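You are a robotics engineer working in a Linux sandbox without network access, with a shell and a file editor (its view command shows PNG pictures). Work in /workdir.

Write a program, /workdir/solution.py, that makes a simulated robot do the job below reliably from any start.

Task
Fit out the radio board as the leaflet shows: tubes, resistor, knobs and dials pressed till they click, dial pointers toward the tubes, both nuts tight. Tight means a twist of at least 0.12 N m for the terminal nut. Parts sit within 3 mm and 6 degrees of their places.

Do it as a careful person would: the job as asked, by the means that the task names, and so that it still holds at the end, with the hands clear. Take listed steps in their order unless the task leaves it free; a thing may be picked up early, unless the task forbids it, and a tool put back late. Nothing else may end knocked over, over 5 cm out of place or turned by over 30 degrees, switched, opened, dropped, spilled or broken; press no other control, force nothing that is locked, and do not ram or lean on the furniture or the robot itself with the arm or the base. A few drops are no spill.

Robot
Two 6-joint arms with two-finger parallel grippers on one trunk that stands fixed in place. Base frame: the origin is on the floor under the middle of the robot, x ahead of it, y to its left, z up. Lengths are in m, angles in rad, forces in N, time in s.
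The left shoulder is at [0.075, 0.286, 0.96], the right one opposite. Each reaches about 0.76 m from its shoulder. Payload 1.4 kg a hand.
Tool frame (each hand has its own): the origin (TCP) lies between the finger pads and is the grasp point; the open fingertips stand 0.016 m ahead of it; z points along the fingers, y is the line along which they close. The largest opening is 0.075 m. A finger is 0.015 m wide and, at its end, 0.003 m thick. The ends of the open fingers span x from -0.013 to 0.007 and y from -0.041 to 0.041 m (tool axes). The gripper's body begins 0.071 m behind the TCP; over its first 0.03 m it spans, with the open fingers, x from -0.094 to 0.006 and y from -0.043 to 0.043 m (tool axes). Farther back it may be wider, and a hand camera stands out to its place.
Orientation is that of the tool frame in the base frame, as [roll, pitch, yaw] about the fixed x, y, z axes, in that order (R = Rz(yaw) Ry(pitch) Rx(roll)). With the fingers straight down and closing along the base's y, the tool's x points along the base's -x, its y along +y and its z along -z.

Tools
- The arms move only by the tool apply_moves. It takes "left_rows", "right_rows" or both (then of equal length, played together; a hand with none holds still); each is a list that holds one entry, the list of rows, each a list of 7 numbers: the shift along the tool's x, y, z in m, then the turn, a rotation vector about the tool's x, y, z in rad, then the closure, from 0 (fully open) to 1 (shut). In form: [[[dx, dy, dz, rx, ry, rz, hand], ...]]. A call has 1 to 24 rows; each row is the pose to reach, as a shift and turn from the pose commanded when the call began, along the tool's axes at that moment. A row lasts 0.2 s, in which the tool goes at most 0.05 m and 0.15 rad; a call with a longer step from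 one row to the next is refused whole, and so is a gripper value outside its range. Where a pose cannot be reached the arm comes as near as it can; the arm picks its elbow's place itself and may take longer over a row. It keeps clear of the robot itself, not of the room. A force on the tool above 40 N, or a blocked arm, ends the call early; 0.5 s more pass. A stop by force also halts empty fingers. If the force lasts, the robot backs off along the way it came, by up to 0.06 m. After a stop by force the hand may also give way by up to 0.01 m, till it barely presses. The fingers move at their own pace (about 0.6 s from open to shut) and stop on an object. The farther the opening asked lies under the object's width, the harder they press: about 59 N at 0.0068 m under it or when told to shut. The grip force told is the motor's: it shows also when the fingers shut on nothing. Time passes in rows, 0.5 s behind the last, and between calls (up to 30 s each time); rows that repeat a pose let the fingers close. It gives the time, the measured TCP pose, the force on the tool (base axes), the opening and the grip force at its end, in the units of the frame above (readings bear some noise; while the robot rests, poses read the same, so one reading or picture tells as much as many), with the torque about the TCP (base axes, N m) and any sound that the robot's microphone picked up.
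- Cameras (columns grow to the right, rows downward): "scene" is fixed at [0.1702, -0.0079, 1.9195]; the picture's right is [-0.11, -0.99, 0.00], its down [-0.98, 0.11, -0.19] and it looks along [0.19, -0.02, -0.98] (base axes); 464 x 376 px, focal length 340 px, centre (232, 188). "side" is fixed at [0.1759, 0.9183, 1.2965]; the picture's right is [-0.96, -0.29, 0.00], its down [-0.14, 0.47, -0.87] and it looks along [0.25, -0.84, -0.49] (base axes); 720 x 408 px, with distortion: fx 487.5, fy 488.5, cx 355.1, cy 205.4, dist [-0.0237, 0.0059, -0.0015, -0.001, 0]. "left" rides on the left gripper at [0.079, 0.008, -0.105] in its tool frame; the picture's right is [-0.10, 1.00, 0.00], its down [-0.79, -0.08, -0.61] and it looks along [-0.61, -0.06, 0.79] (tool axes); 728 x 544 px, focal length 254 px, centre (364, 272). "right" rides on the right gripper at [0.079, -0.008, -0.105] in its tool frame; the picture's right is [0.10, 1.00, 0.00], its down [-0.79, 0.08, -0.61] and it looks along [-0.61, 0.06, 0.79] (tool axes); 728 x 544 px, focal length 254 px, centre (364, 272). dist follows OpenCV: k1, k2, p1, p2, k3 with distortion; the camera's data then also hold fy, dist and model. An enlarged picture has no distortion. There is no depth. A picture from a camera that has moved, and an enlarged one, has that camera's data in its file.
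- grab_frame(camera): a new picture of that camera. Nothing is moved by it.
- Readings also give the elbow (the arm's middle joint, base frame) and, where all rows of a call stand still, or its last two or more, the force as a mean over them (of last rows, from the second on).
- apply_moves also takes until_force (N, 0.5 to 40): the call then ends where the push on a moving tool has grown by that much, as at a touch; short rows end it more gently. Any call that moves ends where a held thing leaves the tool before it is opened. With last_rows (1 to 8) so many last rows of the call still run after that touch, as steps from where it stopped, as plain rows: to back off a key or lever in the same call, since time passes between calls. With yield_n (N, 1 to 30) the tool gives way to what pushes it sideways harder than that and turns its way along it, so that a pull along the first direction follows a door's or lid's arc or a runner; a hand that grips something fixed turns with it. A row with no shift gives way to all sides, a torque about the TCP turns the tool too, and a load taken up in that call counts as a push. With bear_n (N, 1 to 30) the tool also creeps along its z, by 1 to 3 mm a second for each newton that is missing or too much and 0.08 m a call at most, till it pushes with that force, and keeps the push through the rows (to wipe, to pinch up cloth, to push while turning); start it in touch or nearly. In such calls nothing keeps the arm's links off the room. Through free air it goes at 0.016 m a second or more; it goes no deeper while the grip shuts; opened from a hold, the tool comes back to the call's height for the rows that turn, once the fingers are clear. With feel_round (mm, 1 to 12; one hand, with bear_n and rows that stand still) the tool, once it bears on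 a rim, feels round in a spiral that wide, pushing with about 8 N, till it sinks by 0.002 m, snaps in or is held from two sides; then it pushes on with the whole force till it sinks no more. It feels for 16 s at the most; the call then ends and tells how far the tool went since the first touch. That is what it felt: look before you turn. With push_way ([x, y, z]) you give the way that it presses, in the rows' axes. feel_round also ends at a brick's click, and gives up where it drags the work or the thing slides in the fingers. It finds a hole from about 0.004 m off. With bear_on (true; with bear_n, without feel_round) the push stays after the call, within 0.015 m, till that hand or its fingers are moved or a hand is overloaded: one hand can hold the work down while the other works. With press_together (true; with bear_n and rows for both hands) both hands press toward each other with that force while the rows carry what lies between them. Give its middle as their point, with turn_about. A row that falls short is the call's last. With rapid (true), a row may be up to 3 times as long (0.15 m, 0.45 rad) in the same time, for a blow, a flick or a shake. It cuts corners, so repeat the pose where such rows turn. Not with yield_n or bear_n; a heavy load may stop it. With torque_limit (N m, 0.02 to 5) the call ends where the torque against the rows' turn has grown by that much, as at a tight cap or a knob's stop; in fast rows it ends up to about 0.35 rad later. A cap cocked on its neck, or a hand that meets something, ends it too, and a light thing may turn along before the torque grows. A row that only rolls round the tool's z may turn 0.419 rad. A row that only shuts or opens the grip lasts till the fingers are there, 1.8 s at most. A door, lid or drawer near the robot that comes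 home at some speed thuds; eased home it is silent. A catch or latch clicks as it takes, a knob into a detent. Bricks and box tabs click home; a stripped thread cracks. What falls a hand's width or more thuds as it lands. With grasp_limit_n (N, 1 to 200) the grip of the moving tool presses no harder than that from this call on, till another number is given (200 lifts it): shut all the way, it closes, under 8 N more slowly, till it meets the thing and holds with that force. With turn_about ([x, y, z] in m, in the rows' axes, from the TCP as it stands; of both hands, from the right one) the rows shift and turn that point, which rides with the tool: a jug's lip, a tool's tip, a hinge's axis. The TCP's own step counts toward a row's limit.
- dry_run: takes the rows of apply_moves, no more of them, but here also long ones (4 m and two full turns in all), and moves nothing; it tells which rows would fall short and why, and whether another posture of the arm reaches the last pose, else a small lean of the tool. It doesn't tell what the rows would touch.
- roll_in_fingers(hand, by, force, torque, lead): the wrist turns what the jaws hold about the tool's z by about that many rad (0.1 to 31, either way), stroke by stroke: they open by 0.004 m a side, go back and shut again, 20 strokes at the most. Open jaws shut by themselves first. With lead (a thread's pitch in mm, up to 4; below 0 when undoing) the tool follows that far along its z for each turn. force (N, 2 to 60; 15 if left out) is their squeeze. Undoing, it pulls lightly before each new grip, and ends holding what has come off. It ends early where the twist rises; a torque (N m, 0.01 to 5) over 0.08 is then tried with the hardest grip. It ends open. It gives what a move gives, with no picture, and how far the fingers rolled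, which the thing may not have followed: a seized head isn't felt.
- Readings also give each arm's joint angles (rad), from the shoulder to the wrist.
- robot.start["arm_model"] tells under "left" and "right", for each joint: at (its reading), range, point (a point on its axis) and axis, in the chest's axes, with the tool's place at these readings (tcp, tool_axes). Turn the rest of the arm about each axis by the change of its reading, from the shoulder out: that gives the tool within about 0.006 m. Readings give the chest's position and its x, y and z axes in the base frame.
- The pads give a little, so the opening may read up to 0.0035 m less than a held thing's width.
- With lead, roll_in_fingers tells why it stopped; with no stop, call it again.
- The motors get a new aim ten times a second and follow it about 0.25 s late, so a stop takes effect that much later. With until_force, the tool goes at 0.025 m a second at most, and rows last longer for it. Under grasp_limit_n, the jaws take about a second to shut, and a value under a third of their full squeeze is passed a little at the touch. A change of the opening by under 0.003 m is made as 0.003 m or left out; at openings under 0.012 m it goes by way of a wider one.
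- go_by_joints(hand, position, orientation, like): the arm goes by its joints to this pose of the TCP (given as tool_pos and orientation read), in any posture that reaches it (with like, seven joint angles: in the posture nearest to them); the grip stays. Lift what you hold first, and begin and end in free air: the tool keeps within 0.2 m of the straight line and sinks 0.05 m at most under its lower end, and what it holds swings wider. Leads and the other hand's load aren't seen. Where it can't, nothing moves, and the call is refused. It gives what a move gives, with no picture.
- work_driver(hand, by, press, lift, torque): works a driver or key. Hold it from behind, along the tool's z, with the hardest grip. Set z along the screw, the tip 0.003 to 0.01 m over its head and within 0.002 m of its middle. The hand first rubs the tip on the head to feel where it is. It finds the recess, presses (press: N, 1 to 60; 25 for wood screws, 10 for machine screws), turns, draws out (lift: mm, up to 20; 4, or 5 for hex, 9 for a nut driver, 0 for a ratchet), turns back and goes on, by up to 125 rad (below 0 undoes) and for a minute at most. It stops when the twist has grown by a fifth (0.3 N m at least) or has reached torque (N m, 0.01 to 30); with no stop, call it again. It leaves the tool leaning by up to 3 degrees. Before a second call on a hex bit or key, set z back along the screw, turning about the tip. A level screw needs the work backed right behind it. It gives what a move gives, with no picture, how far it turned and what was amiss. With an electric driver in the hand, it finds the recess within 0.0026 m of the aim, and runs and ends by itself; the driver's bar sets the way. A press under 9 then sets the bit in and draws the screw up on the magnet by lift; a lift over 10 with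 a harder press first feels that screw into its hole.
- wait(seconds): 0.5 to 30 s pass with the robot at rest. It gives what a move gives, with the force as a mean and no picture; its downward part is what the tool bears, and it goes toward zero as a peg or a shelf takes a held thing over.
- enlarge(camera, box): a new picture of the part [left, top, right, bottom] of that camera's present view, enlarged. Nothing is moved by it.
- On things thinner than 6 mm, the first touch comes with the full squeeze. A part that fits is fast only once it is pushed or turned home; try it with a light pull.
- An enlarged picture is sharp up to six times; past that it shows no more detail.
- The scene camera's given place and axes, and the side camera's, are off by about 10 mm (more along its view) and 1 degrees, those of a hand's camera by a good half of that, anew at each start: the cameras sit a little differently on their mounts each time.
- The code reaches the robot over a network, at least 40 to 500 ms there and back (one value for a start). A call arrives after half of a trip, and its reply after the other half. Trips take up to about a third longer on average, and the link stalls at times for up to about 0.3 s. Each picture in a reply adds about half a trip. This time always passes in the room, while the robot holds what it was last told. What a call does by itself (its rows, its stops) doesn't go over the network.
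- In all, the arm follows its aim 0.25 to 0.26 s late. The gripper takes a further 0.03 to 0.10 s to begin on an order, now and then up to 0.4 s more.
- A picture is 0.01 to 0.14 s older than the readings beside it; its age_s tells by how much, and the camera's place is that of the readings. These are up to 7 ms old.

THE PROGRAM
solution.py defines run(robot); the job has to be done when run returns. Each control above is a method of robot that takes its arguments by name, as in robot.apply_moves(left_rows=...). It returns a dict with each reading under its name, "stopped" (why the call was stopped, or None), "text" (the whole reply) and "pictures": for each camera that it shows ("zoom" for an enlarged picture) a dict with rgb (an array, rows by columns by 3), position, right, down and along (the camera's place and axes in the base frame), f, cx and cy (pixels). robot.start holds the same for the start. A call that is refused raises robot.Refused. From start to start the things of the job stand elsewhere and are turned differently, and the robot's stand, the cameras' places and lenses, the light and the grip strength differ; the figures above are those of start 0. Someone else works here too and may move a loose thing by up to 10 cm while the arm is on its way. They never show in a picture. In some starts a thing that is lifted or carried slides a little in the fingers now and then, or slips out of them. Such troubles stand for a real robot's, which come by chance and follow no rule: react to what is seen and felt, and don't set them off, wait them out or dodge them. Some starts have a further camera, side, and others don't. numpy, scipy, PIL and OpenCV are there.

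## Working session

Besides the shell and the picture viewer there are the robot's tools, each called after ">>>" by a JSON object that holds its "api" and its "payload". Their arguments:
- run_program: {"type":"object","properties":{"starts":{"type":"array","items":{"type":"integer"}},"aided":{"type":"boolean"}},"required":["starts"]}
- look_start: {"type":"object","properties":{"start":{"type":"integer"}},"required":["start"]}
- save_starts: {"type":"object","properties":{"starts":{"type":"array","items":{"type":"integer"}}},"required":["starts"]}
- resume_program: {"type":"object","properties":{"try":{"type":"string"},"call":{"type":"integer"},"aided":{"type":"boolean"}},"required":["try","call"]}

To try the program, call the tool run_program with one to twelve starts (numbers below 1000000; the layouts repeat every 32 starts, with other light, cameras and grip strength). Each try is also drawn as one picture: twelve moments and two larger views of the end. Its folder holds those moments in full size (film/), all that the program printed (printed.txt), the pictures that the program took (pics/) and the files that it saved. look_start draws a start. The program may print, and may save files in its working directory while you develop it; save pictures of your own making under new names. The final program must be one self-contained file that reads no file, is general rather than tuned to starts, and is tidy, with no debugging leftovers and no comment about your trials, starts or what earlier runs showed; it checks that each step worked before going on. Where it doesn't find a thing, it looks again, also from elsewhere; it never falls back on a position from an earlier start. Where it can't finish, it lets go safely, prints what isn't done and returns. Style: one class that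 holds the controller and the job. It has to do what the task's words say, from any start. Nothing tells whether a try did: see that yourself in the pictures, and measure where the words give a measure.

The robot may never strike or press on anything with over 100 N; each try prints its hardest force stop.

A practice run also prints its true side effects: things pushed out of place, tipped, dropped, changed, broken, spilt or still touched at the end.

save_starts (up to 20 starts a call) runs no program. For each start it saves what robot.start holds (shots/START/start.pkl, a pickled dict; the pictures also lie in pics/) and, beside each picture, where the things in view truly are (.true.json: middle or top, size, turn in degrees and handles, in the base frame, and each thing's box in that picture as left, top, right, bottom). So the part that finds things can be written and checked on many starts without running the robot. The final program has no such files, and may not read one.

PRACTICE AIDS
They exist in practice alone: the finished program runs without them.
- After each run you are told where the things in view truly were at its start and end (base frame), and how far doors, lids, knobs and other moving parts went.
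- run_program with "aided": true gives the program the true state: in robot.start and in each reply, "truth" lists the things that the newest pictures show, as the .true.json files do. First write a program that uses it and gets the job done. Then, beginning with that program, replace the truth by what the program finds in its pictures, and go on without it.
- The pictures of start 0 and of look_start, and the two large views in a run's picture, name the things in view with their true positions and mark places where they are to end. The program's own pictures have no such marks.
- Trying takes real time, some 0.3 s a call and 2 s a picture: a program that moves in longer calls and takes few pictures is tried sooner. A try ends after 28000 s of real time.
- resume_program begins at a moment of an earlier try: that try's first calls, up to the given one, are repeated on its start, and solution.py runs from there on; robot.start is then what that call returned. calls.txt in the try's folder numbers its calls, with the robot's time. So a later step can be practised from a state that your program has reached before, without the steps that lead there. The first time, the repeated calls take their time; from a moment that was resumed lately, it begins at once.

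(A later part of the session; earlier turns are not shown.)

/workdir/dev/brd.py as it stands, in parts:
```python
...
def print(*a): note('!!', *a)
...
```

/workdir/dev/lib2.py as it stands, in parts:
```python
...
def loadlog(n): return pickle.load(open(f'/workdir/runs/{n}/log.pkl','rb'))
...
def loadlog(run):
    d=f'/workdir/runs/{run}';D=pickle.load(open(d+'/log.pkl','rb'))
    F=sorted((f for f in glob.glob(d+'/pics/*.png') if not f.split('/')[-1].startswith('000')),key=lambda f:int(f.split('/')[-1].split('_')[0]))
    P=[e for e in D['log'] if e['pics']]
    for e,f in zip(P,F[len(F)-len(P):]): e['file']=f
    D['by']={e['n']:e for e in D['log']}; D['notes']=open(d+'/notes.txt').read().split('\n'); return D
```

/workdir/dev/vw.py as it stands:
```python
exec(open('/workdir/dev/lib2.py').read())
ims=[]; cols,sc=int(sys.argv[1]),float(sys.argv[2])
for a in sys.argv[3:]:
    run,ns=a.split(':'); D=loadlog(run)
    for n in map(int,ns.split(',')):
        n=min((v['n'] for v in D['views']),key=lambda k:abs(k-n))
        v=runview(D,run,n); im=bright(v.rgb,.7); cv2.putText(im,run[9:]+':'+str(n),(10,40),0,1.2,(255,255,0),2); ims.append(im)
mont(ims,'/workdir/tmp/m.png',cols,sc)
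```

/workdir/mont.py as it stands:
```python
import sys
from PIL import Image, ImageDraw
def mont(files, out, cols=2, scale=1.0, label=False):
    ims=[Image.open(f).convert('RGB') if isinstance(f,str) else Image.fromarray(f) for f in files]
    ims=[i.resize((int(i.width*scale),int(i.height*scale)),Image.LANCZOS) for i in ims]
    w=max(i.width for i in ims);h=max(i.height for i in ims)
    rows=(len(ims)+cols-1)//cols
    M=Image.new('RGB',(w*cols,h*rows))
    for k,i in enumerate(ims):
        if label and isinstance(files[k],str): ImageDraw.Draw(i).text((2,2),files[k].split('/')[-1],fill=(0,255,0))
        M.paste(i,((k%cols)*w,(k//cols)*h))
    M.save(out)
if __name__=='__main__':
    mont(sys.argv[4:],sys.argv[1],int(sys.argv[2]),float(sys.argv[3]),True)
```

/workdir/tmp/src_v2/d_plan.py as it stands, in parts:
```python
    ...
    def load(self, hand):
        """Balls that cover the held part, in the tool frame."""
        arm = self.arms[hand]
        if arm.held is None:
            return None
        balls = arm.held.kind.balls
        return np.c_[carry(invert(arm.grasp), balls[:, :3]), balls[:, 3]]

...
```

```bash
cd /workdir && cat src/b_model.py | sed -n '1,330p'
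```

```text
# Colours are square roots of RGB. Shiny surfaces take any colour, so they have none.
BLACK, WHITE, CREAM = (0.25, 0.25, 0.25), (0.95, 0.92, 0.88), (0.9, 0.85, 0.72)
MAHOGANY = (0.55, 0.42, 0.38)
BRASS, AMBER, COPPER, YELLOW = (0.72, 0.58, 0.3), (0.82, 0.56, 0.25), (0.75, 0.45, 0.28), (0.95, 0.8, 0.3)
GREEN, RED, BLUE = (0.42, 0.65, 0.42), (0.8, 0.38, 0.36), (0.42, 0.52, 0.78)
SHINY = (np.nan,) * 3


def turned(*outline):
    """Solid of revolution from nodes (radius mm, height mm, colour up to the next node)."""
    outline = outline if outline[0][1] == outline[1][1] else ((0, *outline[0][1:]), *outline)
    nodes = np.array([node[:2] for node in outline]) * MM
    return SimpleNamespace(nodes=nodes, colours=np.array([node[2] for node in outline[:-1]]),
                           radius=nodes[:, 0].max(), height=nodes[:, 1].max())


def outer_radius(solid, heights):
    rising = solid.nodes[:solid.nodes[:, 1].argmax() + 1]
    return np.interp(heights, rising[:, 1], rising[:, 0], left=0, right=0)


def is_hidden(solid, points, eye):
    sight = points[:, None] + unit(eye - points)[:, None] * np.geomspace(0.002, 0.08, 14)[:, None]
    return (length(sight[..., :2]) < outer_radius(solid, sight[..., 2]) - 0.3 * MM).any(1)


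def solid_edges(solid, eye, backdrop, spacing=2 * MM):
    """Visible edges of a turned solid as rows of point, tangent and contrast (right minus left)."""
    nodes, colours = solid.nodes, solid.colours
    slopes = np.diff(nodes, axis=0)
    normals = unit(slopes[:, ::-1] * (1, -1))
    distance, bearing = np.hypot(eye[0], eye[1]), np.arctan2(eye[1], eye[0])
    rows = [np.zeros((0, 9))]
    for k in range(1, len(slopes)):
        radius, height = nodes[k]
        angle = np.linspace(0, 2 * np.pi, max(8, int(2 * np.pi * radius / spacing)), endpoint=False)
        below, above = normals[k - 1:k + 1] @ [distance * np.cos(angle - bearing) - radius,
                                               np.full_like(angle, eye[2] - height)] > 0
        convex = slopes[k - 1, 0] * slopes[k, 1] > slopes[k - 1, 1] * slopes[k, 0]
        painted = not np.array_equal(colours[k - 1], colours[k], equal_nan=True)
        contrast = np.where(below[:, None], colours[k - 1], backdrop) - np.where(above[:, None], colours[k], backdrop)
        tangent = np.c_[-np.sin(angle), np.cos(angle), 0 * angle]
        ring = np.c_[radius * np.cos(angle), radius * np.sin(angle), height + 0 * angle, tangent, contrast]
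        rows.append(ring[(below & above & painted) | ((below != above) & convex)])
    for k in np.flatnonzero(normals[:, 0] > 0.1):
        cosine = normals[k] @ (nodes[k] - (0, eye[2])) / (normals[k, 0] * distance + 1e-12)
        count = round(length(slopes[k]) / spacing)
        if abs(cosine) < 1 and count:
            radius, height = (nodes[k] + (np.arange(count)[:, None] + 0.5) / count * slopes[k]).T
            for side in (-1, 1):
                angle = bearing + side * np.arccos(cosine)
                out = np.array([np.cos(angle), np.sin(angle)])
                shared = np.r_[side * unit(np.r_[slopes[k, 0] * out, slopes[k, 1]]), backdrop - colours[k]]
                rows.append(np.c_[radius[:, None] * out, height, np.tile(shared, (count, 1))])
    edges = np.vstack(rows)
    return edges[~is_hidden(solid, edges[:, :3], eye)]


def outline_edges(corners, contrast, count=3):
    """Edges of a flat mark whose corners (mm) run counter-clockwise; contrast is outside minus inside."""
    corners = np.array(corners, float) * MM
    sides = np.roll(corners, -1, 0) - corners
    return np.array([np.r_[corner + side * share, unit(side), contrast] for corner, side in zip(corners, sides)
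                     for share in np.linspace(0, 1, count + 2)[1:-1] if length(side) > 2 * MM])


def carry_edges(pose, edges):
    return np.c_[carry(pose, edges[:, :3]), edges[:, 3:6] @ pose[:3, :3].T, edges[:, 6:]]


# The board. Its frame lies in the middle of its top, x along it, y toward the tubes.
TABLE = 0.74
BOARD_TOP = 0.0243
SOCKETS = [(x, 64) for x in (-140, -70, 0, 70, 140)]
COIL_PLACES = [(-105, 0), (0, 0), (105, 0)]
SHAFTS = [(-113, -70), (113, -70), (-50, -62), (50, -62)]
POSTS = [(-168, -4), (-168, -66)]
CLIPS = (159.7, -35.8)
SOCKET = turned((22.8, 0, BLACK), (22.8, 3.3, BLACK), (21.6, 4.5, BLACK), (18.7, 4.5, SHINY), (18.7, 19.7, CREAM),
                (15.3, 19.7, BLACK), (15.3, 4, BLACK))
SOCKET_SPAN = 37.4 * MM
SHAFT = turned((8.3, 0, SHINY), (8.3, 2.6, WHITE), (7.8, 3.3, WHITE), (3, 3.3, BRASS), (3, 12.9, BRASS), (1.7, 14.4, BRASS),
               (0, 14.4, BRASS))
POST = turned((8.9, 0, BLACK), (8.9, 6.5, BLACK), (8, 7.5, BLACK), (2.8, 7.5, BRASS), (2.8, 17, BRASS), (1.9, 18.6, BRASS),
              (0, 18.6, BRASS))
COIL_BASE = {colour: turned((20.7, 0, CREAM), (20.8, 7.5, CREAM), (19.2, 9.7, CREAM), (18.2, 9.7, colour),
                            (13.5, 9.7, CREAM), (0, 9.7, CREAM)) for colour in (GREEN, RED, BLUE)}
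PIN_HOLE = turned((4, 9.7, CREAM), (2.5, 9.7, BLACK), (0, 9.7, BLACK))
FIXTURES = ([(SOCKET, x, y) for x, y in SOCKETS] + [(SHAFT, x, y) for x, y in SHAFTS] + [(POST, x, y) for x, y in POSTS]
            + [(COIL_BASE[colour], x, y) for colour, (x, y) in zip((GREEN, RED, BLUE), COIL_PLACES)]
            + [(PIN_HOLE, x + pin, y) for x, y in COIL_PLACES for pin in (-8, 8)])
PRINT = np.subtract(MAHOGANY, WHITE)
POINTER_MARK = outline_edges([(0, 24.2, 0), (4, 32.8, 0), (-4, 32.8, 0)], PRINT)
TICK_MARK = outline_edges([(0.4, 26.5, 0), (0.4, 30, 0), (-0.4, 30, 0), (-0.4, 26.5, 0)], PRINT, 1)
MARKS = np.vstack([carry_edges(shift(x * MM, -62 * MM) @ turn(Z, 15 * DEG * k), TICK_MARK if k else POINTER_MARK)
                   for x in (-50, 50) for k in range(-5, 6)])


def board_edges(eye):
    return np.vstack([MARKS] + [carry_edges(shift(x * MM, y * MM), solid_edges(
        solid, eye - (x * MM, y * MM, 0), MAHOGANY, 4 * MM)) for solid, x, y in FIXTURES])


def to_view(picture):
    """A picture's colours, its camera as told and a mask of the pixels that may be used."""
    pose = shift(*picture["position"])
    pose[:3, :3] = Rotation.from_matrix(np.array([picture[key] for key in ("right", "down", "along")]).T).as_matrix()
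    clear = np.zeros(picture["rgb"].shape[:2], np.uint8)
    clear[3:-3, 3:-3] = 255
    return SimpleNamespace(pose=pose, focal=picture["f"], centre=np.array([picture["cx"], picture["cy"]]), clear=clear,
                           image=np.sqrt(picture["rgb"].astype(np.float32) / 255 + 0.01))


def project(view, points):
    """Picture coordinates of points; those behind the camera land far outside."""
    local = (points - view.pose[:3, 3]) @ view.pose[:3, :3]
    return local[..., :2] / np.maximum(local[..., 2:], 1e-4) * view.focal + view.centre - 0.5


def eye_in(view, pose):
    return (invert(pose) @ view.pose[:, 3])[:3]


def sample(image, pixels):
    pixels = np.clip(pixels, -9, 9999).astype(np.float32)
    return cv2.remap(image, pixels[..., 0], pixels[..., 1], cv2.INTER_LINEAR)


def blur(image, sigma):
    return cv2.GaussianBlur(image, (0, 0), sigma)


def sample_smoothly(view, pixels, sigma):
    """Colours at these pixels, with the image around them smoothed by so many pixels."""
    inside = np.clip(pixels.reshape(-1, 2), 0, np.subtract(view.clear.shape[::-1], 1))
    (left, top), (right, bottom) = np.int32([np.maximum(inside.min(0) - 3 * sigma, 0), inside.max(0) + 3 * sigma + 2])
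    return sample(blur(view.image[top:bottom, left:right], sigma), pixels - (left, top))


def hide(view, points):
    """Mark what the hull of these points covers in the view as not to be used."""
    if ((points - view.pose[:3, 3]) @ view.pose[:3, 2]).min() > 0.005:
        hull = cv2.convexHull(np.clip(project(view, points), -2e4, 2e4).astype(np.int32))
        cv2.fillConvexPoly(view.clear, hull, 0)
        cv2.polylines(view.clear, [hull], True, 0, int(view.focal / 40))


def find_edges(view, edges, pose, reach):
    """Look across each edge for steps in colour; rows of gradient, noise, three offsets and their strengths."""
    rays = edges[:, :3] - eye_in(view, pose)
    across = unit(np.cross(rays, edges[:, 3:6]))
    middle = project(view, carry(pose, edges[:, :3]))
    stride = (project(view, carry(pose, edges[:, :3] + across * 1e-4)) - middle) * 1e4
    usable = sample(view.clear, middle[None])[0] == 255 if len(edges) else np.zeros(0, bool)
    if not usable.any():
        return np.zeros((0, 13))
    edges, across, middle, stride = edges[usable], across[usable], middle[usable], stride[usable]
    pixel = 1 / length(stride)
    reach = np.maximum(reach, 1.5 * pixel)
    step = np.maximum(reach / 12, 0.5 * pixel)
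    offsets = step[:, None] * np.arange(-18, 19)
    profile = sample_smoothly(view, middle[:, None] + offsets[..., None] * stride[:, None], max(np.median(step / pixel), 0.7))
    change = (profile[:, 4:] - profile[:, :-4]) * max(0.6 / profile.mean(), 1)
    expected = (change * unit(np.nan_to_num(edges[:, None, 6:]))).sum(-1)
    response = np.where(np.isnan(edges[:, 6:7]), length(change), expected)
    before, here, after = response[:, :-2], response[:, 1:-1], response[:, 2:]
    bend = np.minimum(before + after - 2 * here, -1e-9)
    offsets = offsets[:, 3:-3] + step[:, None] * np.clip(0.5 * (before - after) / bend, -1, 1)
    strength = np.maximum(here, 0) ** 2 * ((here >= before) & (here > after) & (abs(offsets) < 1.3 * reach[:, None]))
    strength = strength / (strength + 0.05 ** 2 + 0.15 * strength.sum(1, keepdims=True)) * 1.2
    best = np.arange(len(edges))[:, None], np.argsort(-strength, 1)[:, :3]
    noise = np.hypot(np.hypot(0.15 * MM, 0.4 * pixel), 0.4 * step)
    return np.c_[across, np.cross(edges[:, :3], across), noise, offsets[best], strength[best]]


def fit_edges(views, edges_for, pose, information, reaches, slack=0.0):
    """Move a model onto its edges in the views, held near the first pose by the prior information.

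    Many trial moves are refined side by side. Gives the best one's pose, the share
    of its edges that were found, their number, the number sought and what they tell.
    """
    first = pose
    for reach in np.multiply(reaches, MM):
        found = np.vstack([find_edges(view, edges_for(eye_in(view, pose)), pose, reach) for view in views])
        gradient, noise, offsets, strengths = found[:, :6], np.hypot(found[:, 6], slack), found[:, 7:10], found[:, 10:]
        products = (gradient[:, :, None] * gradient[:, None]).reshape(-1, 36)
        moved = to_step(invert(first) @ pose)
        spread = np.linalg.inv(information + gradient.T @ gradient / (len(found) + 1) / (0.3 * reach) ** 2)
        steps = TRIALS @ np.linalg.cholesky(spread).T
        for share in (0.4, 0.25, 0.15, 0.1, 0.1, 0.1):
            misses = (offsets - (steps @ gradient.T)[..., None]) / np.maximum(share * reach, 1.5 * noise)[:, None]
            agreement = strengths / (1 + misses ** 2) ** 2
            weights = agreement / (2 * noise[:, None]) ** 2
            told = (weights.sum(-1) @ products).reshape(-1, 6, 6)
            pull = (weights * offsets).sum(-1) @ gradient - information @ moved
            steps = np.linalg.solve(told + information, pull[..., None])[..., 0]
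        counts = (strengths * np.exp(-0.5 * misses ** 2)).max(-1).sum(-1)
        best = np.argmax(counts - 2 * (((moved + steps) @ information) * (moved + steps)).sum(-1))
        pose = pose @ to_pose(steps[best])
    return SimpleNamespace(pose=pose, share=counts[best] / max(len(found), 10), count=counts[best], sought=len(found),
                           information=told[best])


TRIALS = np.random.default_rng(0).normal(size=(24, 6)) * np.linspace(0, 1, 24)[:, None] ** 0.3


def certainty(*spreads):
    """Information matrix from the spreads of three shifts (mm) and three turns (degrees)."""
    return np.diag(1 / (np.array(spreads) * np.repeat([MM, DEG], 3)) ** 2)


# Maps of the table seen from above: rows run along x, columns along y.
CELL = 2.5 * MM
MAP_X, MAP_Y = np.meshgrid(np.arange(0.12, 0.88, CELL), np.arange(-0.72, 0.72, CELL), indexing="ij")
MAP = np.stack([MAP_X, MAP_Y, np.full_like(MAP_X, TABLE)], -1)


def map_pixels(view, height):
    return project(view, MAP + (0, 0, height - TABLE))


def match(terms_at, yaws, allowed, count):
    """Scores and poses on the table, best first, at which maps are high at given offsets (map, x, y)."""
    best, turns = np.zeros(MAP_X.shape), np.zeros(MAP_X.shape)
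    for yaw in yaws:
        terms = terms_at(yaw)
        offsets = np.round(carry(turn(Z, yaw), np.array([(x, y, 0) for _, x, y in terms])) / CELL).astype(int)
        score = sum(np.roll(term[0], -offset[:2], (0, 1)) for term, offset in zip(terms, offsets)) / len(terms)
        turns[score > best], best = yaw, np.maximum(best, score)
    best, matches = best * allowed, []
    for _ in range(count):
        at = np.unravel_index(best.argmax(), best.shape)
        matches.append((best[at], shift(*MAP[at]) @ turn(Z, turns[at])))
        best[length(MAP - MAP[at]) < 0.025] = 0
    return matches


def spot_board(view):
    """Likely board poses, best first: where dark sockets, pale coil bases and washers lie in their pattern."""
    grey = np.log(view.image.mean(-1))
    patterns = []
    for places, radius, height, sign in ((SOCKETS, 15, 14, -1), (COIL_PLACES, 20, 10, 1), (SHAFTS, 8, 3, 1)):
        pixels = map_pixels(view, TABLE + BOARD_TOP + height * MM)
        above, cells = sample(grey, pixels), radius * MM / CELL
        blob = sign * (blur(above, 0.5 * cells) - blur(above, 1.1 * cells))
        slope = np.hypot(*np.gradient(blur(above, 0.8 * cells))) * cells
        evidence = np.clip((blob - slope) / 0.06, 0, 1) * (sample(view.clear, pixels) == 255)
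        patterns += [(blur(cv2.dilate(evidence, np.ones((5, 5))), 1.5), x * MM, y * MM) for x, y in places]
    in_reach = (MAP_X < 0.68) & (abs(MAP_Y) < 0.35)
    return [shift(z=BOARD_TOP) @ pose for _, pose in match(lambda _: patterns, np.arange(0, 360, 2) * DEG, in_reach, 4)]


def search_board(view, guesses):
    """Fit the board from rough guesses, shaking them a little until one fit is convincing."""
    shakes = np.random.default_rng(0).normal(size=(8, 6)) * np.repeat([4 * MM, 2.5 * DEG], 3) * (1, 1, 2, 1, 1, 0.3)
    best = None
    for shake in [np.zeros(6), *shakes]:
        for guess in guesses:
            fit = fit_edges([view], board_edges, guess @ to_pose(shake), certainty(15, 15, 15, 3, 3, 3),
                            (9, 7, 5, 4, 3, 2, 1.5, 1))
            if best is None or fit.count > best.count:
                best = fit
            if best.share > 0.48 and best.count > 60:
                return best
    return best if best.share > 0.38 and best.count > 60 else None


def tool_pose(hand, angles, errors):
    """True tool pose of an arm with these errors at these motor angles."""
    bent = angles + errors[:6] + errors[6:12] * weight_torques(angles)
    return foot_pose(hand, errors) @ chain(bent)[-1]


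def foot_pose(hand, errors):
    return shift(0.06, 0.3 * SIDE[hand], 0.96) @ to_pose(errors[12:18])


def camera_mount(hand, errors):
    return MOUNT[hand] @ to_pose(errors[18:24])


NO_ERRORS = np.zeros(24)


def block(pose, half_x, half_y, bottom, top, radius=0.0):
    """Obstacle: an upright box in the pose's frame, widened by a radius; a cylinder where the box is thin."""
    return invert(pose @ shift(z=(bottom + top) / 2)), np.array([half_x, half_y, (top - bottom) / 2]), radius


def distance_to(obstacles, points):
    """Distance from each point to the table or the nearest obstacle; those far from it are left out."""
    flat = points.reshape(-1, 3)
    columns, nearest = np.ascontiguousarray(flat.T, np.float32), flat[:, 2] - TABLE
    for inverse, half, radius in obstacles:
        centre = -inverse[:3, 3] @ inverse[:3, :3]
        reach = half @ abs(inverse[:3, :3]) + radius + 0.05
        near = np.flatnonzero(columns[2] < np.float32(centre[2] + reach[2]))
        for axis in (Y, X):
            near = near[abs(columns[axis, near] - centre[axis]) < reach[axis]]
        if len(near):
            x, y, z = abs(inverse[:3, :3] @ columns[:, near] + inverse[:3, 3:]) - half[:, None]
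            side = np.hypot(np.maximum(x, 0), np.maximum(y, 0)) + np.minimum(np.maximum(x, y), 0) - radius
            outside = np.hypot(np.maximum(side, 0), np.maximum(z, 0))
            nearest[near] = np.minimum(nearest[near], outside + np.minimum(np.maximum(side, z), 0))
    return nearest.reshape(points.shape[:-1])


# Balls that cover a finger (x, z, radius) and the rest of the hand (x, y, z, radius).
FINGER_BALLS = np.array([
    (4.5, 14.5, 1.6), (-5.5, 14.5, 1.6), (4, 8, 2.2), (-12, 7, 2.2), (3, 0, 3), (-7, 0, 3), (-19, 0, 3), (2, -9, 4),
    (-12, -11, 4), (-28, -9, 4), (1, -20, 5.5), (-19, -23, 6), (-38, -19, 5), (-1, -33, 8), (-30, -36, 8),
    (-52, -31, 6), (-4, -51, 11), (-25, -52, 11), (-48, -50, 11), (-70, -48, 10), (-91, -55, 10)]) * MM
HAND_BALLS = np.array(
    [(x, y, -75, 18) for x in (-80, -44, -8) for y in (-32, 0, 32)] + [(-44, 0, z, 34) for z in (-105, -135, -166)]
    + [(-84, 0, -100, 18), (0, 0, -113, 12), (28, 0, -114, 12), (56, 0, -115, 14), (88, 0, -117, 23)]) * MM
LINK_BALLS = {3: np.array([(0, 0, 0, 42), (-55, 0, 74, 38), (-55, 0, 35, 32)]) * MM,
              2: np.array([(-60, 0, 185, 34), (-60, 0, 125, 34)]) * MM}


def hand_balls(width):
    x, z, radius = FINGER_BALLS.T
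    return np.vstack([np.c_[x, side * (width / 2 + radius), z, radius] for side in (-1, 1)] + [HAND_BALLS])


def place_block(pose, item):
    return item[0] @ invert(pose), item[1], item[2]
```

```bash
cd /workdir && cat dev/s2.py | head -40; ls tmp/*.py | tail -60 | tr '\n' ' '; cat > tmp/y1.py <<'E'
exec(open('/workdir/dev/lib2.py').read())
for run in sys.argv[1:]:
    D=loadlog(run); f=sorted(glob.glob(f'/workdir/runs/{run}/ck_*.pkl'),key=lambda f:int(f.split('_')[-1][:-4]))[0]
    st=pickle.load(open(f,'rb')); print(run,f)
    for b in st['walls']+st['racks']: print(b)
    print([v['n'] for v in D['views'] if 38<v['n']<70])
E
OMP_NUM_THREADS=1 python tmp/y1.py 040_start190 040_start181 | cut -c1-200
```

```text
# offline planning check from a recorded survey: s2.py RUN ...
exec(open('/workdir/dev/lib2.py').read())
import time
def mid(K,T): return middle_of(K,T)
class Dummy:
    start={h+'_joint angles':[0,0,0,1.5,1,1.57,0] for h in SIDE}; Refused=KeyError
src=open('/workdir/dev/s1.py').read(); exec(src[src.index('class Sim'):src.index('def sim(')])
def world(run):
    f=f'/workdir/tmp/world_{run}.pkl'
    if not os.path.exists(f):
        D=loadlog(run); x,y,yaw=D['board'][0]; B=shift(x,y,TABLE+BOARD_TOP)@turn(Z,yaw)
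        W=[v['n'] for v in D['views'] if D['by'][v['n']]['kw'].get('box')==list(WIDE)]; n0=int([l for l in D['notes'] if ' found ' in l][0].split()[0])
        views=[runview(D,run,n,True) for n in W if n<=n0]; b=RadioBuilder(Dummy()); b.board_history=[D['board'][0]]
        b.walls,b.racks,b.table=spot_furniture(views,B); b.doubt=0.15 * np.clip(length(MAP - B[:3, 3]) / 0.1 - 5.2, 0, 1.5); b.search(views,b.parts,.4)
        pickle.dump((D['board'][0],{h:D['arms'][h].errors for h in SIDE},b.walls,b.racks,b.table,[p.pose for p in b.parts]),open(f,'wb'))
    return pickle.load(open(f,'rb'))
def sim(run,board=None):
    B,E,walls,racks,table,poses=world(run); b=Sim(Dummy()); b.board_lost=False; b.board_history=[B if board is None else np.array(board)]; b.reply={h+k:0 for h in SIDE for k in ('_width','_gripper_force')}
    for h in SIDE: b.arms[h].errors=E[h]; b.arms[h].target=PARKED
    b.walls,b.racks,b.table=walls,racks,table
    for p,T in zip(b.parts,poses): p.pose=T; p.last_seen=mid(p.kind,T)
    return b
def whole(b,name):
    t0=time.time(); NOTES.clear(); print('START',name,b.board_history[-1])
    def slide(way): b.plan_slide(way); b.move_board(shift(*way*.93)@b.board); print('   slid',way)
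    b.slide_board=slide; b.place_board(); b.prepare(b.keep_reachable)
    for k,p in enumerate(b.parts):
        note('==',k,p.kind.name); n=[0]
        def step(p):
            n[0]+=1
            return True if n[0]>5 else b.fit(p)
        b.persist(step,p)
        if not p.seated or not p.done:
            print('   FAILED',k,p.kind.name,p.last_seen[:2],p.pose[:3,2] if p.pose is not None else None); p.pose=b.board@p.place.seat; p.done=p.seated=True
            for a in b.arms.values(): a.held=None; a.target=PARKED
    open(f'/workdir/tmp/notes_{name}.txt','w').write('\n'.join(NOTES)); print('   time',round(time.time()-t0),flush=True)
if __name__=='__main__':
    for run in sys.argv[1:]: whole(sim(run),run)
tmp/e44.py tmp/e5.py tmp/e6.py tmp/e7.py tmp/e8.py tmp/e9.py tmp/ed.py tmp/plot.py tmp/q.py tmp/t1.py tmp/t2.py tmp/t3.py tmp/t4.py tmp/t5.py tmp/t6.py tmp/t7.py tmp/t8.py tmp/t9.py tmp/tm.py tmp/u1.py tmp/u10.py tmp/u11.py tmp/u12.py tmp/u13.py tmp/u2.py tmp/u3.py tmp/u4.py tmp/u5.py tmp/u6.py tmp/u7.py tmp/u8.py tmp/u9.py tmp/v1.py tmp/v2.py tmp/v3.py tmp/v4.py tmp/v5.py tmp/v6.py tmp/v7.py tmp/v8.py tmp/v9.py tmp/w1.py tmp/x1.py tmp/x10.py tmp/x11.py tmp/x2.py tmp/x3.py tmp/x4.py tmp/x5.py tmp/x6.py tmp/x7.py tmp/x8.py tmp/x9.py tmp/y1.py tmp/y2.py tmp/y3.py tmp/y4.py tmp/y5.py tmp/y6.py tmp/y7.py 040_start190 /workdir/runs/040_start190/ck_69.pkl
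(array([[-0.03, -1.  ,  0.  , -0.96],
       [ 1.  , -0.03,  0.  , -0.61],
       [ 0.  ,  0.  ,  1.  , -1.24],
       [ 0.  ,  0.  ,  0.  ,  1.  ]]), array([0.5, 1. , 0.5]), 0.0)
(array([[ 0.86, -0.05, -0.5 , -0.41],
       [ 0.05,  1.  ,  0.  , -0.08],
       [ 0.5 , -0.03,  0.87, -1.13],
       [ 0.  ,  0.  ,  0.  ,  1.  ]]), array([0.2 , 0.21, 0.15]), 0.0)
(array([[ 1.  ,  0.  ,  0.  , -0.52],
       [ 0.  ,  1.  ,  0.  , -0.39],
       [ 0.  ,  0.  ,  1.  , -0.75],
       [ 0.  ,  0.  ,  0.  ,  1.  ]]), array([0.06, 0.1 , 0.01]), 0.0)
(array([[ 1.  ,  0.05,  0.  , -0.54],
       [-0.05,  1.  ,  0.  ,  0.32],
       [ 0.  ,  0.  ,  1.  , -0.74],
       [ 0.  ,  0.  ,  0.  ,  1.  ]]), array([0.03, 0.09, 0.01]), 0.0)
(array([[ 1.  ,  0.  ,  0.  , -0.31],
       [ 0.  ,  1.  ,  0.  ,  0.25],
       [ 0.  ,  0.  ,  1.  , -0.75],
       [ 0.  ,  0.  ,  0.  ,  1.  ]]), array([0.02, 0.03, 0.01]), 0.0)
[40, 42, 44, 46, 48, 50, 52, 55, 57, 59, 61, 63, 65, 67]
040_start181 /workdir/runs/040_start181/ck_733.pkl
(array([[ 0.01, -1.  ,  0.  , -1.04],
       [ 1.  ,  0.01,  0.  , -0.6 ],
       [ 0.  ,  0.  ,  1.  , -1.24],
       [ 0.  ,  0.  ,  0.  ,  1.  ]]), array([0.5, 1. , 0.5]), 0.0)
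(array([[ 0.86, -0.06, -0.5 , -0.5 ],
       [ 0.07,  1.  ,  0.  , -0.03],
       [ 0.5 , -0.03,  0.87, -1.18],
       [ 0.  ,  0.  ,  0.  ,  1.  ]]), array([0.2 , 0.21, 0.15]), 0.0)
(array([[ 1.  ,  0.  ,  0.  , -0.62],
       [ 0.  ,  1.  ,  0.  , -0.34],
       [ 0.  ,  0.  ,  1.  , -0.75],
       [ 0.  ,  0.  ,  0.  ,  1.  ]]), array([0.06, 0.1 , 0.01]), 0.0)
(array([[ 1.  ,  0.05,  0.  , -0.62],
       [-0.05,  1.  ,  0.  ,  0.36],
       [ 0.  ,  0.  ,  1.  , -0.74],
       [ 0.  ,  0.  ,  0.  ,  1.  ]]), array([0.03, 0.09, 0.01]), 0.0)
(array([[ 1.  ,  0.  ,  0.  , -0.4 ],
       [ 0.  ,  1.  ,  0.  ,  0.3 ],
       [ 0.  ,  0.  ,  1.  , -0.75],
       [ 0.  ,  0.  ,  0.  ,  1.  ]]), array([0.02, 0.03, 0.01]), 0.0)
[39, 41, 43, 45, 47, 49, 52, 54, 56, 58, 60, 62, 64, 68]
```

```bash
cd /workdir && OMP_NUM_THREADS=1 python dev/vw.py 3 0.62 040_start190:57,59,61,63,65,67 040_start181:39,41,43,45,47,49 && sed -n '330,594p' src/b_model.py | grep -n -E 'OUTLOOK|WIDE|def kind|looks|^KINDS|^PLACES' 
```

```text
15:def kind(name, solid, bands, grip, looks, rests, tilts, extras=(), marks=np.zeros((0, 9)), period=0.0):
20:    The period is the turn after which it looks the same.
25:                           looks=looks, rests=rests, tilts=np.array(list(tilts.items())) * DEG,
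68:KINDS = {k.name: k for k in (
226:PLACES = ([place("silvered tube", *SOCKETS[k], 5.7, 14, snaps=True) for k in (0, 1, 2, 4)]
248:BOARD_OUTLOOKS = ((0.36, 0.08, -0.2, 0.12), (0.45, 0.06, -0.45, 0.4), (0.45, 0.16, -0.3, 0.3), (0.28, 0.14, -0.3, 0),
250:OUTLOOKS = ((0.28, 0.14, -0.3, 0), (0.45, 0.06, -0.45, 0.4), (0.53, 0.26, -0.1, 0.42), (0.48, 0.32, 0.7, 0.3),
252:WIDE = (110, 0, 618, 380)
```

View /workdir/tmp/m.png

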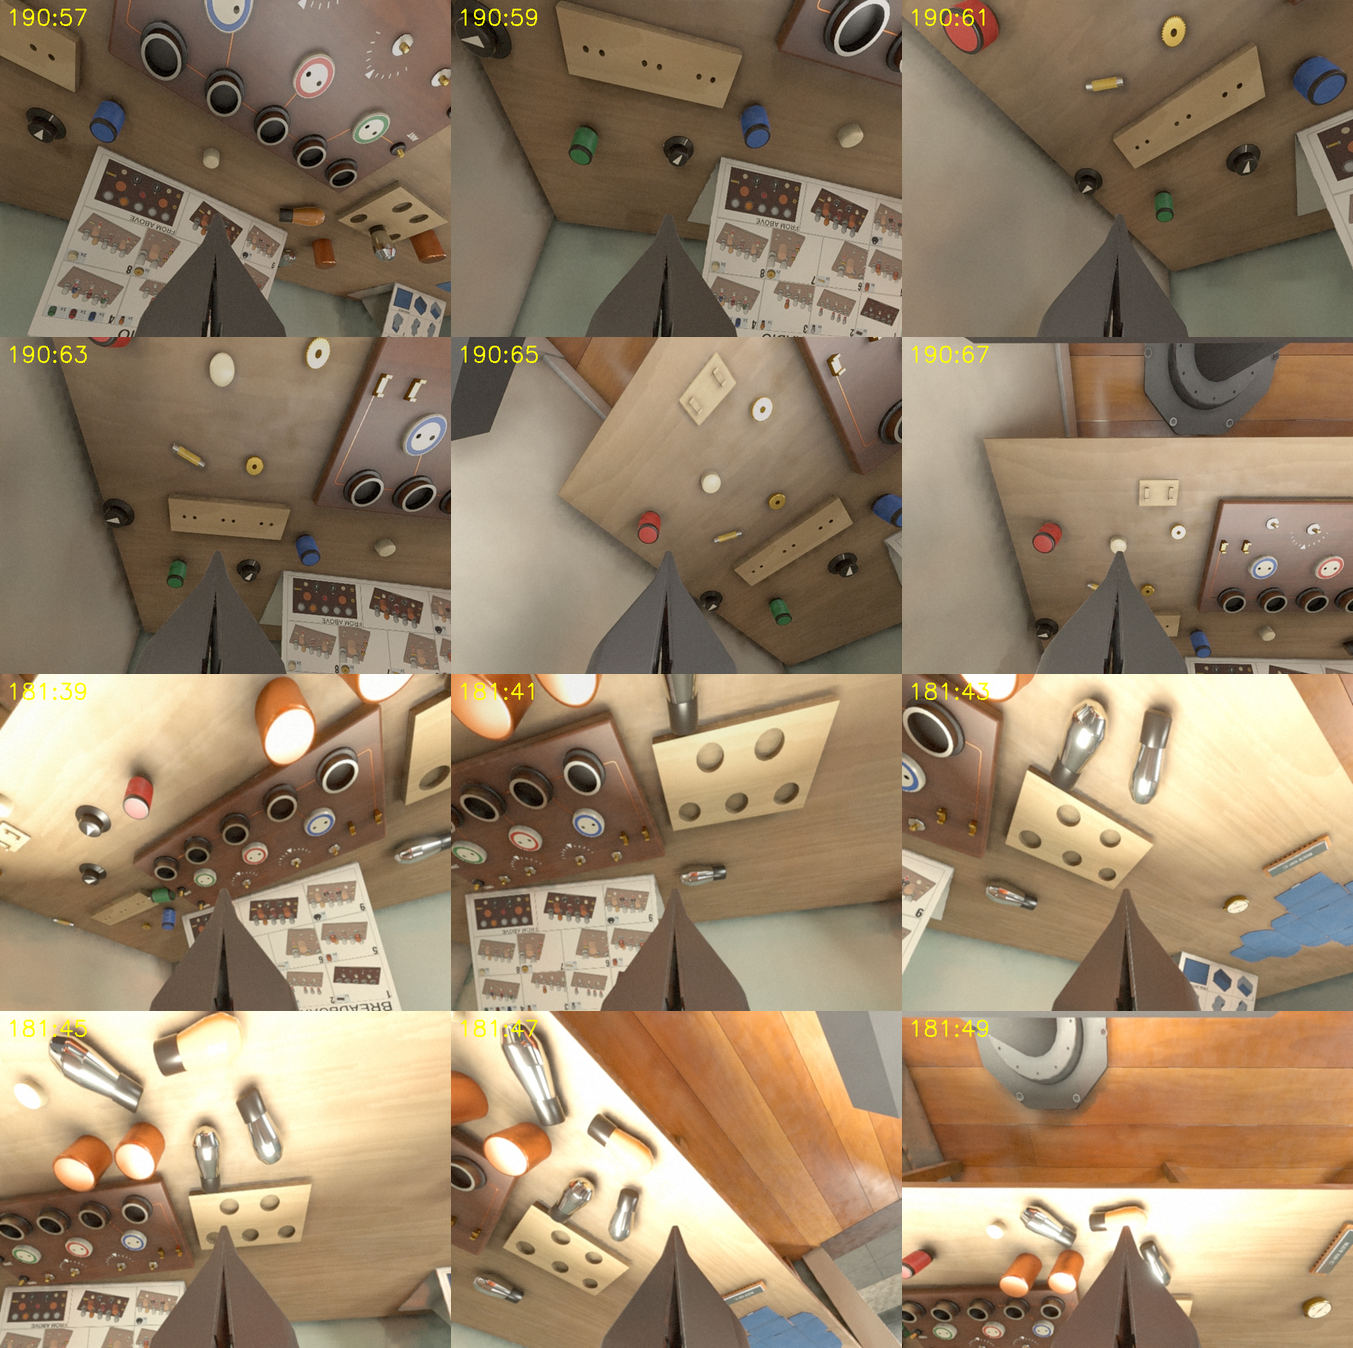

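```bash
cd /workdir && sed -n '330,594p' src/b_model.py
```

```text
def peg(x, y, radius, top, bottom=0):
    return block(shift(x * MM, y * MM), 0, 0, bottom * MM, top * MM, radius * MM)


CLIP_BLOCKS = [block(shift((CLIPS[0] + x) * MM, (CLIPS[1] + y) * MM), 2.9 * MM, half * MM, 0, top * MM)
               for x in (-17, 17) for y, half, top in ((-6.8, 1.4, 13.2), (6.8, 1.4, 13.2), (0, 8, 7.5))]
BOARD_BLOCKS = ([block(shift(), 0.19, 0.1, -BOARD_TOP, 0)] + CLIP_BLOCKS
                + [peg(x, y, 20, 20) for x, y in SOCKETS] + [peg(x, y, 21.5, 10) for x, y in COIL_PLACES]
                + [peg(x, y, 3, 14.5) for x, y in SHAFTS] + [peg(x, y, 3, 18.6) for x, y in POSTS]
                + [peg(x, y, 9, 7.5) for x, y in POSTS])


# The parts. Their frames lie in the middle of their feet, z along their axes.
def kind(name, solid, bands, grip, looks, rests, tilts, extras=(), marks=np.zeros((0, 9)), period=0.0):
    """A kind of part, covered by bands and held by its grip band; each is radius, bottom and top in mm.

    Rests are the poses in which it is laid out. Tilts (degrees) are all at which it stays on a level top,
    each with how far off it may be let go. Extras are further solids with their x in mm.
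    The period is the turn after which it looks the same.
    """
    balls = [(0, 0, height, radius) for radius, bottom, top in bands for height in
             np.linspace(bottom + min(radius, top - bottom) / 2, top - min(radius, top - bottom) / 2, 3)]
    return SimpleNamespace(name=name, solid=solid, extras=extras, marks=marks, period=period, grip=np.array(grip) * MM,
                           looks=looks, rests=rests, tilts=np.array(list(tilts.items())) * DEG,
                           blocks=[peg(0, 0, radius, top, bottom) for radius, bottom, top in bands],
                           balls=np.array(balls) * MM, height=bands[-1][2] * MM, radius=max(bands)[0] * MM)


def lying(middle, radius, tilt=90):
    """Rest pose of a part on its side, this far along its axis over the origin."""
    return shift(z=radius * MM) @ turn(Y, tilt * DEG) @ shift(z=-middle * MM)


def laid(kind_of_part, tilt):
    """Pose of a part that touches a level top at this tilt, with its middle over the origin."""
    tilt = np.asarray(tilt, float)
    radius, height = np.vstack([kind_of_part.solid.nodes] + [solid.nodes + (abs(x) * MM, 0)
                                                             for solid, x in kind_of_part.extras]).T
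    lowest = (height * np.cos(tilt)[..., None] - radius * abs(np.sin(tilt))[..., None]).min(-1)
    return shift(-kind_of_part.height / 2 * np.sin(tilt), 0, -lowest) @ turn(Y, tilt)


UPRIGHT, IN_RACK, ANY_GREY = shift(), shift(z=5 * MM), "dark grey pale"


def tube(name, colour, tints):
    return kind(name, turned((14.3, 0, BLACK), (15, 0.8, BLACK), (15, 25, BLACK), (14.2, 25, colour), (19.1, 55, colour),
                             (19.1, 71, colour), (12.5, 84.5, colour), (6, 88.7, colour), (0, 90, colour)),
                [(15, 0, 30), (19.2, 30, 90)], (19.1, 55, 71),
                [(8, "dark grey"), (18, "dark grey"), (40, tints), (58, tints), (76, tints)],
                [lying(45, 18.2, 86), UPRIGHT, IN_RACK], {86: 0, 0: 0})


def coil(name, colour):
    return kind(name, turned((14.8, 8.5, BLACK), (14.8, 14.7, colour), (15.3, 15.3, colour), (15.3, 48.6, colour),
                             (14.8, 49.1, BLACK), (14.8, 54.8, BLACK), (13.4, 56.2, BLACK), (11.8, 56.2, colour),
                             (0, 56.2, colour)),
                [(10, 0, 9), (15, 9, 56)], (15, 20, 54), [(along, name.split()[0]) for along in (23, 32, 41)],
                [UPRIGHT, lying(32, 15)], {90: 0, 0: 0, 180: 0}, [(PIN, -8), (PIN, 8)], period=np.pi)


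PIN = turned((1.35, 0, SHINY), (2, 1.1, SHINY), (2, 8.5, SHINY))
DIAL_MARKS = np.vstack([
    outline_edges([(0, 13, 24.3), (-4.7, -7.2, 24.3), (4.7, -7.2, 24.3)], np.subtract(BLACK, WHITE), 10),
    outline_edges([(0.6, 16, 6.8), (0.6, 23, 3.4), (-0.6, 23, 3.4), (-0.6, 16, 6.8)], np.subtract(BLACK, WHITE))])
# The kinds that are easiest to tell come first.
KINDS = {k.name: k for k in (
    coil("green coil", GREEN), coil("red coil", RED), coil("blue coil", BLUE), tube("amber tube", AMBER, "amber"),
    kind("can", turned((0, 0, BLACK), (22.5, 0, COPPER), (24.5, 0, COPPER), (24.3, 63.5, COPPER), (23.7, 65.3, COPPER),
                       (22, 66, COPPER), (0, 66, COPPER)), [(24.5, 0, 66)], (24.5, 15, 63),
         [(8, "copper"), (30, "copper amber"), (60, "copper amber pale grey")], [UPRIGHT], {0: 15, 90: 15, 180: 0}),
    kind("dial", turned((24, 0, BLACK), (24, 2.5, BLACK), (14.7, 7, BLACK), (14.7, 21.5, BLACK), (14, 23.3, BLACK),
                        (12.2, 24, BLACK), (0, 24, BLACK)), [(24, 0, 4), (19, 0, 6), (14.7, 6, 24)], (15, 8, 22),
         [(9, "dark grey")], [UPRIGHT], {0: 48, 116: 12, 180: 0}, marks=DIAL_MARKS, period=2 * np.pi),
    tube("silvered tube", SHINY, ANY_GREY),
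    kind("knob", turned((0, 0, BLACK), (3.2, 0, CREAM), (12.45, 0, CREAM), (12.4, 17, CREAM), (11.4, 18.8, CREAM),
                        (9.7, 19.5, CREAM), (0, 19.5, CREAM)), [(12.5, 0, 19.5)], (12.5, 2, 17.5),
         [(9, "pale grey"), (17, "pale grey")], [UPRIGHT], {0: 32, 90: 22, 180: 0}),
    kind("nut", turned((0, 0, BLACK), (3.3, 0, BRASS), (7.8, 0, BRASS), (7.8, 4.5, BRASS), (11.3, 4.5, BRASS),
                       (11.3, 12, BRASS), (10.6, 13, BRASS), (3.3, 13, BLACK), (0, 13, BLACK)), [(11.5, 0, 13)],
         (11.4, 4.5, 13), [(9, "yellow amber pale grey")], [UPRIGHT], {0: 25, 90: 20, 180: 0}),
    kind("resistor", turned((5, 0, SHINY), (5, 7.2, YELLOW), (5, 36.8, SHINY), (5, 44, SHINY), (0, 44, SHINY)),
         [(5, 0, 44)], (5, 10, 34), [(3, ANY_GREY), (12, "yellow"), (22, "yellow"), (32, "yellow"), (41, ANY_GREY)],
         [lying(22, 5)], {90: 0}))}


def telling_edges(kind_of_part, eye):
    """Visible edges that tell how a part is spun about its axis; marks seen at a grazing angle do not."""
    marks = kind_of_part.marks[unit(eye - kind_of_part.marks[:, :3])[:, 2] > 0.22]
    edges = np.vstack([marks] + [carry_edges(shift(x * MM), solid_edges(
        solid, eye - (x * MM, 0, 0), np.array(SHINY), 0.75 * MM)) for solid, x in kind_of_part.extras])
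    return edges[~is_hidden(kind_of_part.solid, edges[:, :3], eye)]


def part_edges(kind_of_part, eye):
    return np.vstack([solid_edges(kind_of_part.solid, eye, np.array(SHINY), 1.5 * MM), telling_edges(kind_of_part, eye)])


def find_spin(view, kind_of_part, pose):
    """By how much the spin at which a part's pins or marks show best beats any other, and the pose so spun."""
    spins = np.arange(-kind_of_part.period / 2, kind_of_part.period / 2, 3 * DEG)
    scores = np.zeros(len(spins))
    for k, spun in enumerate(pose @ turn(Z, spins)):
        found = find_edges(view, telling_edges(kind_of_part, eye_in(view, spun)), spun, 0.6 * MM)
        near = np.exp(-0.5 * (found[:, 7:10] / (2 * found[:, 6:7])) ** 2)
        scores[k] = ((found[:, 10:] * near).max(1) - 0.2).sum()
    best = scores.argmax()
    apart = wrap(spins - spins[best], kind_of_part.period)
    weights = np.maximum(scores - 0.7 * scores[best], 0) * (abs(apart) < 10 * DEG)
    return (scores[best] - max(scores[abs(apart) > 25 * DEG].max(), 0),
            pose @ turn(Z, spins[best] + weights @ apart / (weights.sum() + 1e-9)))


END_FOR_END = shift(z=65 * MM) @ turn(X, np.pi)


def is_reversed(view, coil_kind, pose):
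    """Tells whether a coil shows the other end than this pose has it: its top is coloured, its foot is all black."""
    eye, hue = eye_in(view, pose), np.log(coil_kind.solid.colours[-1]) - np.log(coil_kind.solid.colours[-1]).mean()
    top = eye[2] > 32 * MM
    radius, angle = grid((3, 13.3), np.arange(16) * np.pi / 8)
    face = np.c_[radius * np.cos(angle), radius * np.sin(angle), np.full_like(angle, 56 if top else 9)] * MM
    middle, rim = np.log(sample(view.image, project(view, carry(pose, face)).reshape(2, -1, 2)) + 1e-3) @ hue / (hue @ hue)
    tinted = np.median(middle) - np.percentile(rim, 25)
    return abs(unit(eye - face.mean(0))[2]) > 0.25 and (tinted < 0.12 if top else tinted > 0.42)


# The flat face of a finger: rows (a, b, c) of a x + b z < c.
PAD = np.array([(1, 0, 5 * MM), (0, 1, 15 * MM), (0, -1, 8 * MM), (-1, 0, 12 * MM), (-0.65, 0.76, 15.5 * MM)])


def to_grasps(kind_of_part, values):
    """Tool poses in a part's frame that close across its axis, and how much of its grip band lies on the pads.

    Values run from 0 to 1: the height in the band, the heading, the lean and the place on the pad.
    """
    _, bottom, top = kind_of_part.grip
    height, heading, lean, x, z = np.moveaxis(values, -1, 0)
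    grasps = (shift(z=bottom + height * (top - bottom)) @ pointing(2 * np.pi * heading, 5.4 * lean - 2.7)
              @ shift((6 - 10 * x) * MM, 0, (4 - 18 * z) * MM))
    band = carry(invert(grasps), np.linspace((0, 0, bottom), (0, 0, top), 24))
    return grasps, (band[..., ::2] @ PAD[:, :2].T < PAD[:, 2]).all(-1).mean(-1) * (top - bottom)


def to_touches(kind_of_part, pose, headings, leans, rolls):
    """Tool poses that lay a flat side of the shut fingertips on a part's far edge, and the way that side faces."""
    tools = pointing(headings, leans, rolls)
    across = np.c_[np.cos(rolls), -np.sin(rolls), 0 * rolls]
    facing = (tools[:, :3, :3] @ unit(across + abs(across[:, 1:2]) * (0, 0, 0.19))[..., None])[..., 0]
    radius, height = np.repeat(kind_of_part.solid.nodes, 36, 0).T
    angle = np.arange(len(radius)) * 10 * DEG
    surface = carry(pose, np.c_[radius * np.cos(angle), radius * np.sin(angle), height])
    depth = facing @ surface.T
    weights = np.exp((depth.min(1, keepdims=True) - depth) / (0.2 * MM))
    spots = (tools[:, :3, :3] @ (across * (6 * MM, 4 * MM, 0) + FINGERTIP)[..., None])[..., 0]
    tools[:, :3, 3] = weights @ surface / weights.sum(1, keepdims=True) - spots
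    return tools, facing


def jaws(kind_of_part, gap):
    """Opening that leaves this gap on each side of a part."""
    return min(2 * (kind_of_part.grip[0] + gap), OPENING)


def corners_of(kind_of_part, pose, margin=0.0):
    reach = kind_of_part.radius + margin
    return carry(pose, np.array(grid((-reach, reach), (-reach, reach), (-margin, kind_of_part.height + margin))).T)


def middle_of(kind_of_part, pose):
    return (pose @ (0, 0, kind_of_part.height / 2, 1))[..., :3]


def blocks_of(kind_of_part, pose):
    return [place_block(pose, item) for item in kind_of_part.blocks]


def square_round(point, half):
    return point + np.array(grid((-half, half), (-half, half), (0,))).T


def fit_part(view, kind_of_part, pose, information, reaches, slack=0.0):
    fit = fit_edges([view], lambda eye: part_edges(kind_of_part, eye), pose, information, reaches, slack)
    fit.pose = settle_spin(kind_of_part, fit.pose, pose)
    return fit


def reframe(information, pose):
    """Information about moves in an outer frame, restated for moves of a frame at this pose in it."""
    rotation = pose[:3, :3]
    change = np.block([[rotation, np.cross(pose[:3, 3], rotation.T).T], [np.zeros((3, 3)), rotation]])
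    return change.T @ information @ change


def resting(kind_of_part, pose, across, up, tilt, yaw):
    """Prior for a part on a level top, from spreads (mm, degrees) about its middle in the room's axes."""
    return reframe(certainty(across, across, up, tilt, tilt, yaw), shift(*-middle_of(kind_of_part, pose)) @ pose)


def block_points(item):
    """Points whose hull is a round obstacle."""
    inverse, half, radius = item
    angle, z = grid(np.arange(12) * np.pi / 6, (-half[2], half[2]))
    return carry(invert(inverse), np.c_[radius * np.cos(angle), radius * np.sin(angle), z])


def settle_spin(kind_of_part, pose, like):
    """The same pose, with a round part spun about its axis to be most like another."""
    return pose if kind_of_part.period else pose @ turn(Z, -heading_of(invert(like) @ pose))


def place(name, x, y, z, entry, snaps=False, guided=True, sunk=2, above=0, pose=shift()):
    """Where a part belongs (mm); it meets its mount so much higher, and may have to start from farther above.

    It is sunk some way into the mount by sight. From there on most mounts guide their part:
    they bite below one height and have caught it for sure below another.
    """
    bite, catch = (0.9, 4.4) if KINDS[name].extras else (1.3, max(2.5, 0.32 * entry))
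    return SimpleNamespace(kind=KINDS[name], seat=shift(x * MM, y * MM, z * MM) @ pose, entry=entry * MM, snaps=snaps,
                           guided=guided, lowered=(entry - sunk) * MM, headroom=(max(entry, above) + 12) * MM,
                           biting=(entry - bite) * MM, caught=(entry - catch) * MM)


ON_ITS_SIDE = turn(Y, np.pi / 2) @ shift(z=-KINDS["resistor"].height / 2)
PLACES = ([place("silvered tube", *SOCKETS[k], 5.7, 14, snaps=True) for k in (0, 1, 2, 4)]
          + [place("amber tube", *SOCKETS[3], 5.7, 14, snaps=True)]
          + [place(colour + " coil", *spot, 1.2, 8.9) for colour, spot in zip(("green", "red", "blue"), COIL_PLACES)]
          + [place("can", *COIL_PLACES[k], 0, 9.7, sunk=10, above=57) for k in (0, 2)]
          + [place("resistor", *CLIPS, 12.5, 5, snaps=True, guided=False, pose=ON_ITS_SIDE)]
          + [place("nut", *spot, 13.2, 5.4) for spot in POSTS]
          + [place(name, *spot, 3.8, 10.6, snaps=True) for name, spot in zip(("knob", "knob", "dial", "dial"), SHAFTS)])
THREAD, PITCH, NOTCHES = 6 * MM, 1 * MM, 48
TWIST, AMPLE_TWIST = 0.12, 0.2
GAP, BACK_OFF, HOVER, LIFT = 6 * MM, 45 * MM, 6 * MM, 30 * MM
# Where a mount may truly lie from where it is seen, along and across the line of sight, and how likely that is.
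AIMS = np.array(grid(np.linspace(-3, 3, 13), np.linspace(-1.5, 1.5, 7), (0,))).T * MM
CHANCES = np.exp(-0.5 * length(AIMS / (1.6 * MM, 0.7 * MM, 1)) ** 2)
# Spins that are tried in turn where a coil's pins only bite.
SPINS = np.array([0, 5, -5, 9, -9, 2, 13, -13]) * DEG
# Pushes that follow each other until a part clicks; those from the sides free one that jams.
PUSHES = ((0, 0, -13), (0, 0, -19), (0, 0, -25), (4, 0, -25), (0, 4, -25), (-4, 0, -25), (0, -4, -25), (0, 0, -31))
# The hands can work on places that lie between these distances ahead; the board slides under about this push.
NEAREST, FARTHEST, BOARD_DRAG = 0.25, 0.615, 12.0
TRUNK = ([block(shift(-0.1, 0), 0.268, 0.5, 0.82, 0.893), block(shift(-0.1, 0), 0.24, 0.5, 0, 0.893)]
         + [block(shift(0.06, y), 0, 0, 0, 1.04, 0.064) for y in (-0.3, 0.3)])
# Tool places (x, y to the arm's side, heading, lean) that overlook the table's middle and all of it.
BOARD_OUTLOOKS = ((0.36, 0.08, -0.2, 0.12), (0.45, 0.06, -0.45, 0.4), (0.45, 0.16, -0.3, 0.3), (0.28, 0.14, -0.3, 0),
                  (0.42, 0, -0.5, 0.25), (0.3, 0, -0.3, 0.12), (0.38, 0.14, -0.6, 0.12), (0.3, 0.22, 0, 0))
OUTLOOKS = ((0.28, 0.14, -0.3, 0), (0.45, 0.06, -0.45, 0.4), (0.53, 0.26, -0.1, 0.42), (0.48, 0.32, 0.7, 0.3),
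            (0.45, 0.3, 0, 0.15), (0.33, 0.33, 0.9, 0.05), (0.3, 0.3, 0.1, -0.1))
WIDE = (110, 0, 618, 380)


def outlook_pose(hand, x, y, heading, lean):
    return shift(x, y * SIDE[hand], 0.98) @ pointing(heading * SIDE[hand], lean)


def centred(grasp):
    """The grasp once the fingers have drawn the part's axis into the plane between them."""
    held = invert(grasp)
    axis, foot = held[:3, 2], held[:3, 3]
    level = unit(axis * (1, 0, 1))
    middle = foot - axis * (foot @ axis)
    return invert(shift(*middle * (1, 0, 1)) @ to_pose(np.r_[0, 0, 0, np.cross(axis, level)]) @ shift(*-middle) @ held)
```

```bash
cd /workdir && OMP_NUM_THREADS=1 python dev/vw.py 4 0.48 040_start181:52,54,56,58,60,62,64,68 040_start187:56,58,60,62,64,66,68,50
```

```text
(no output)
```

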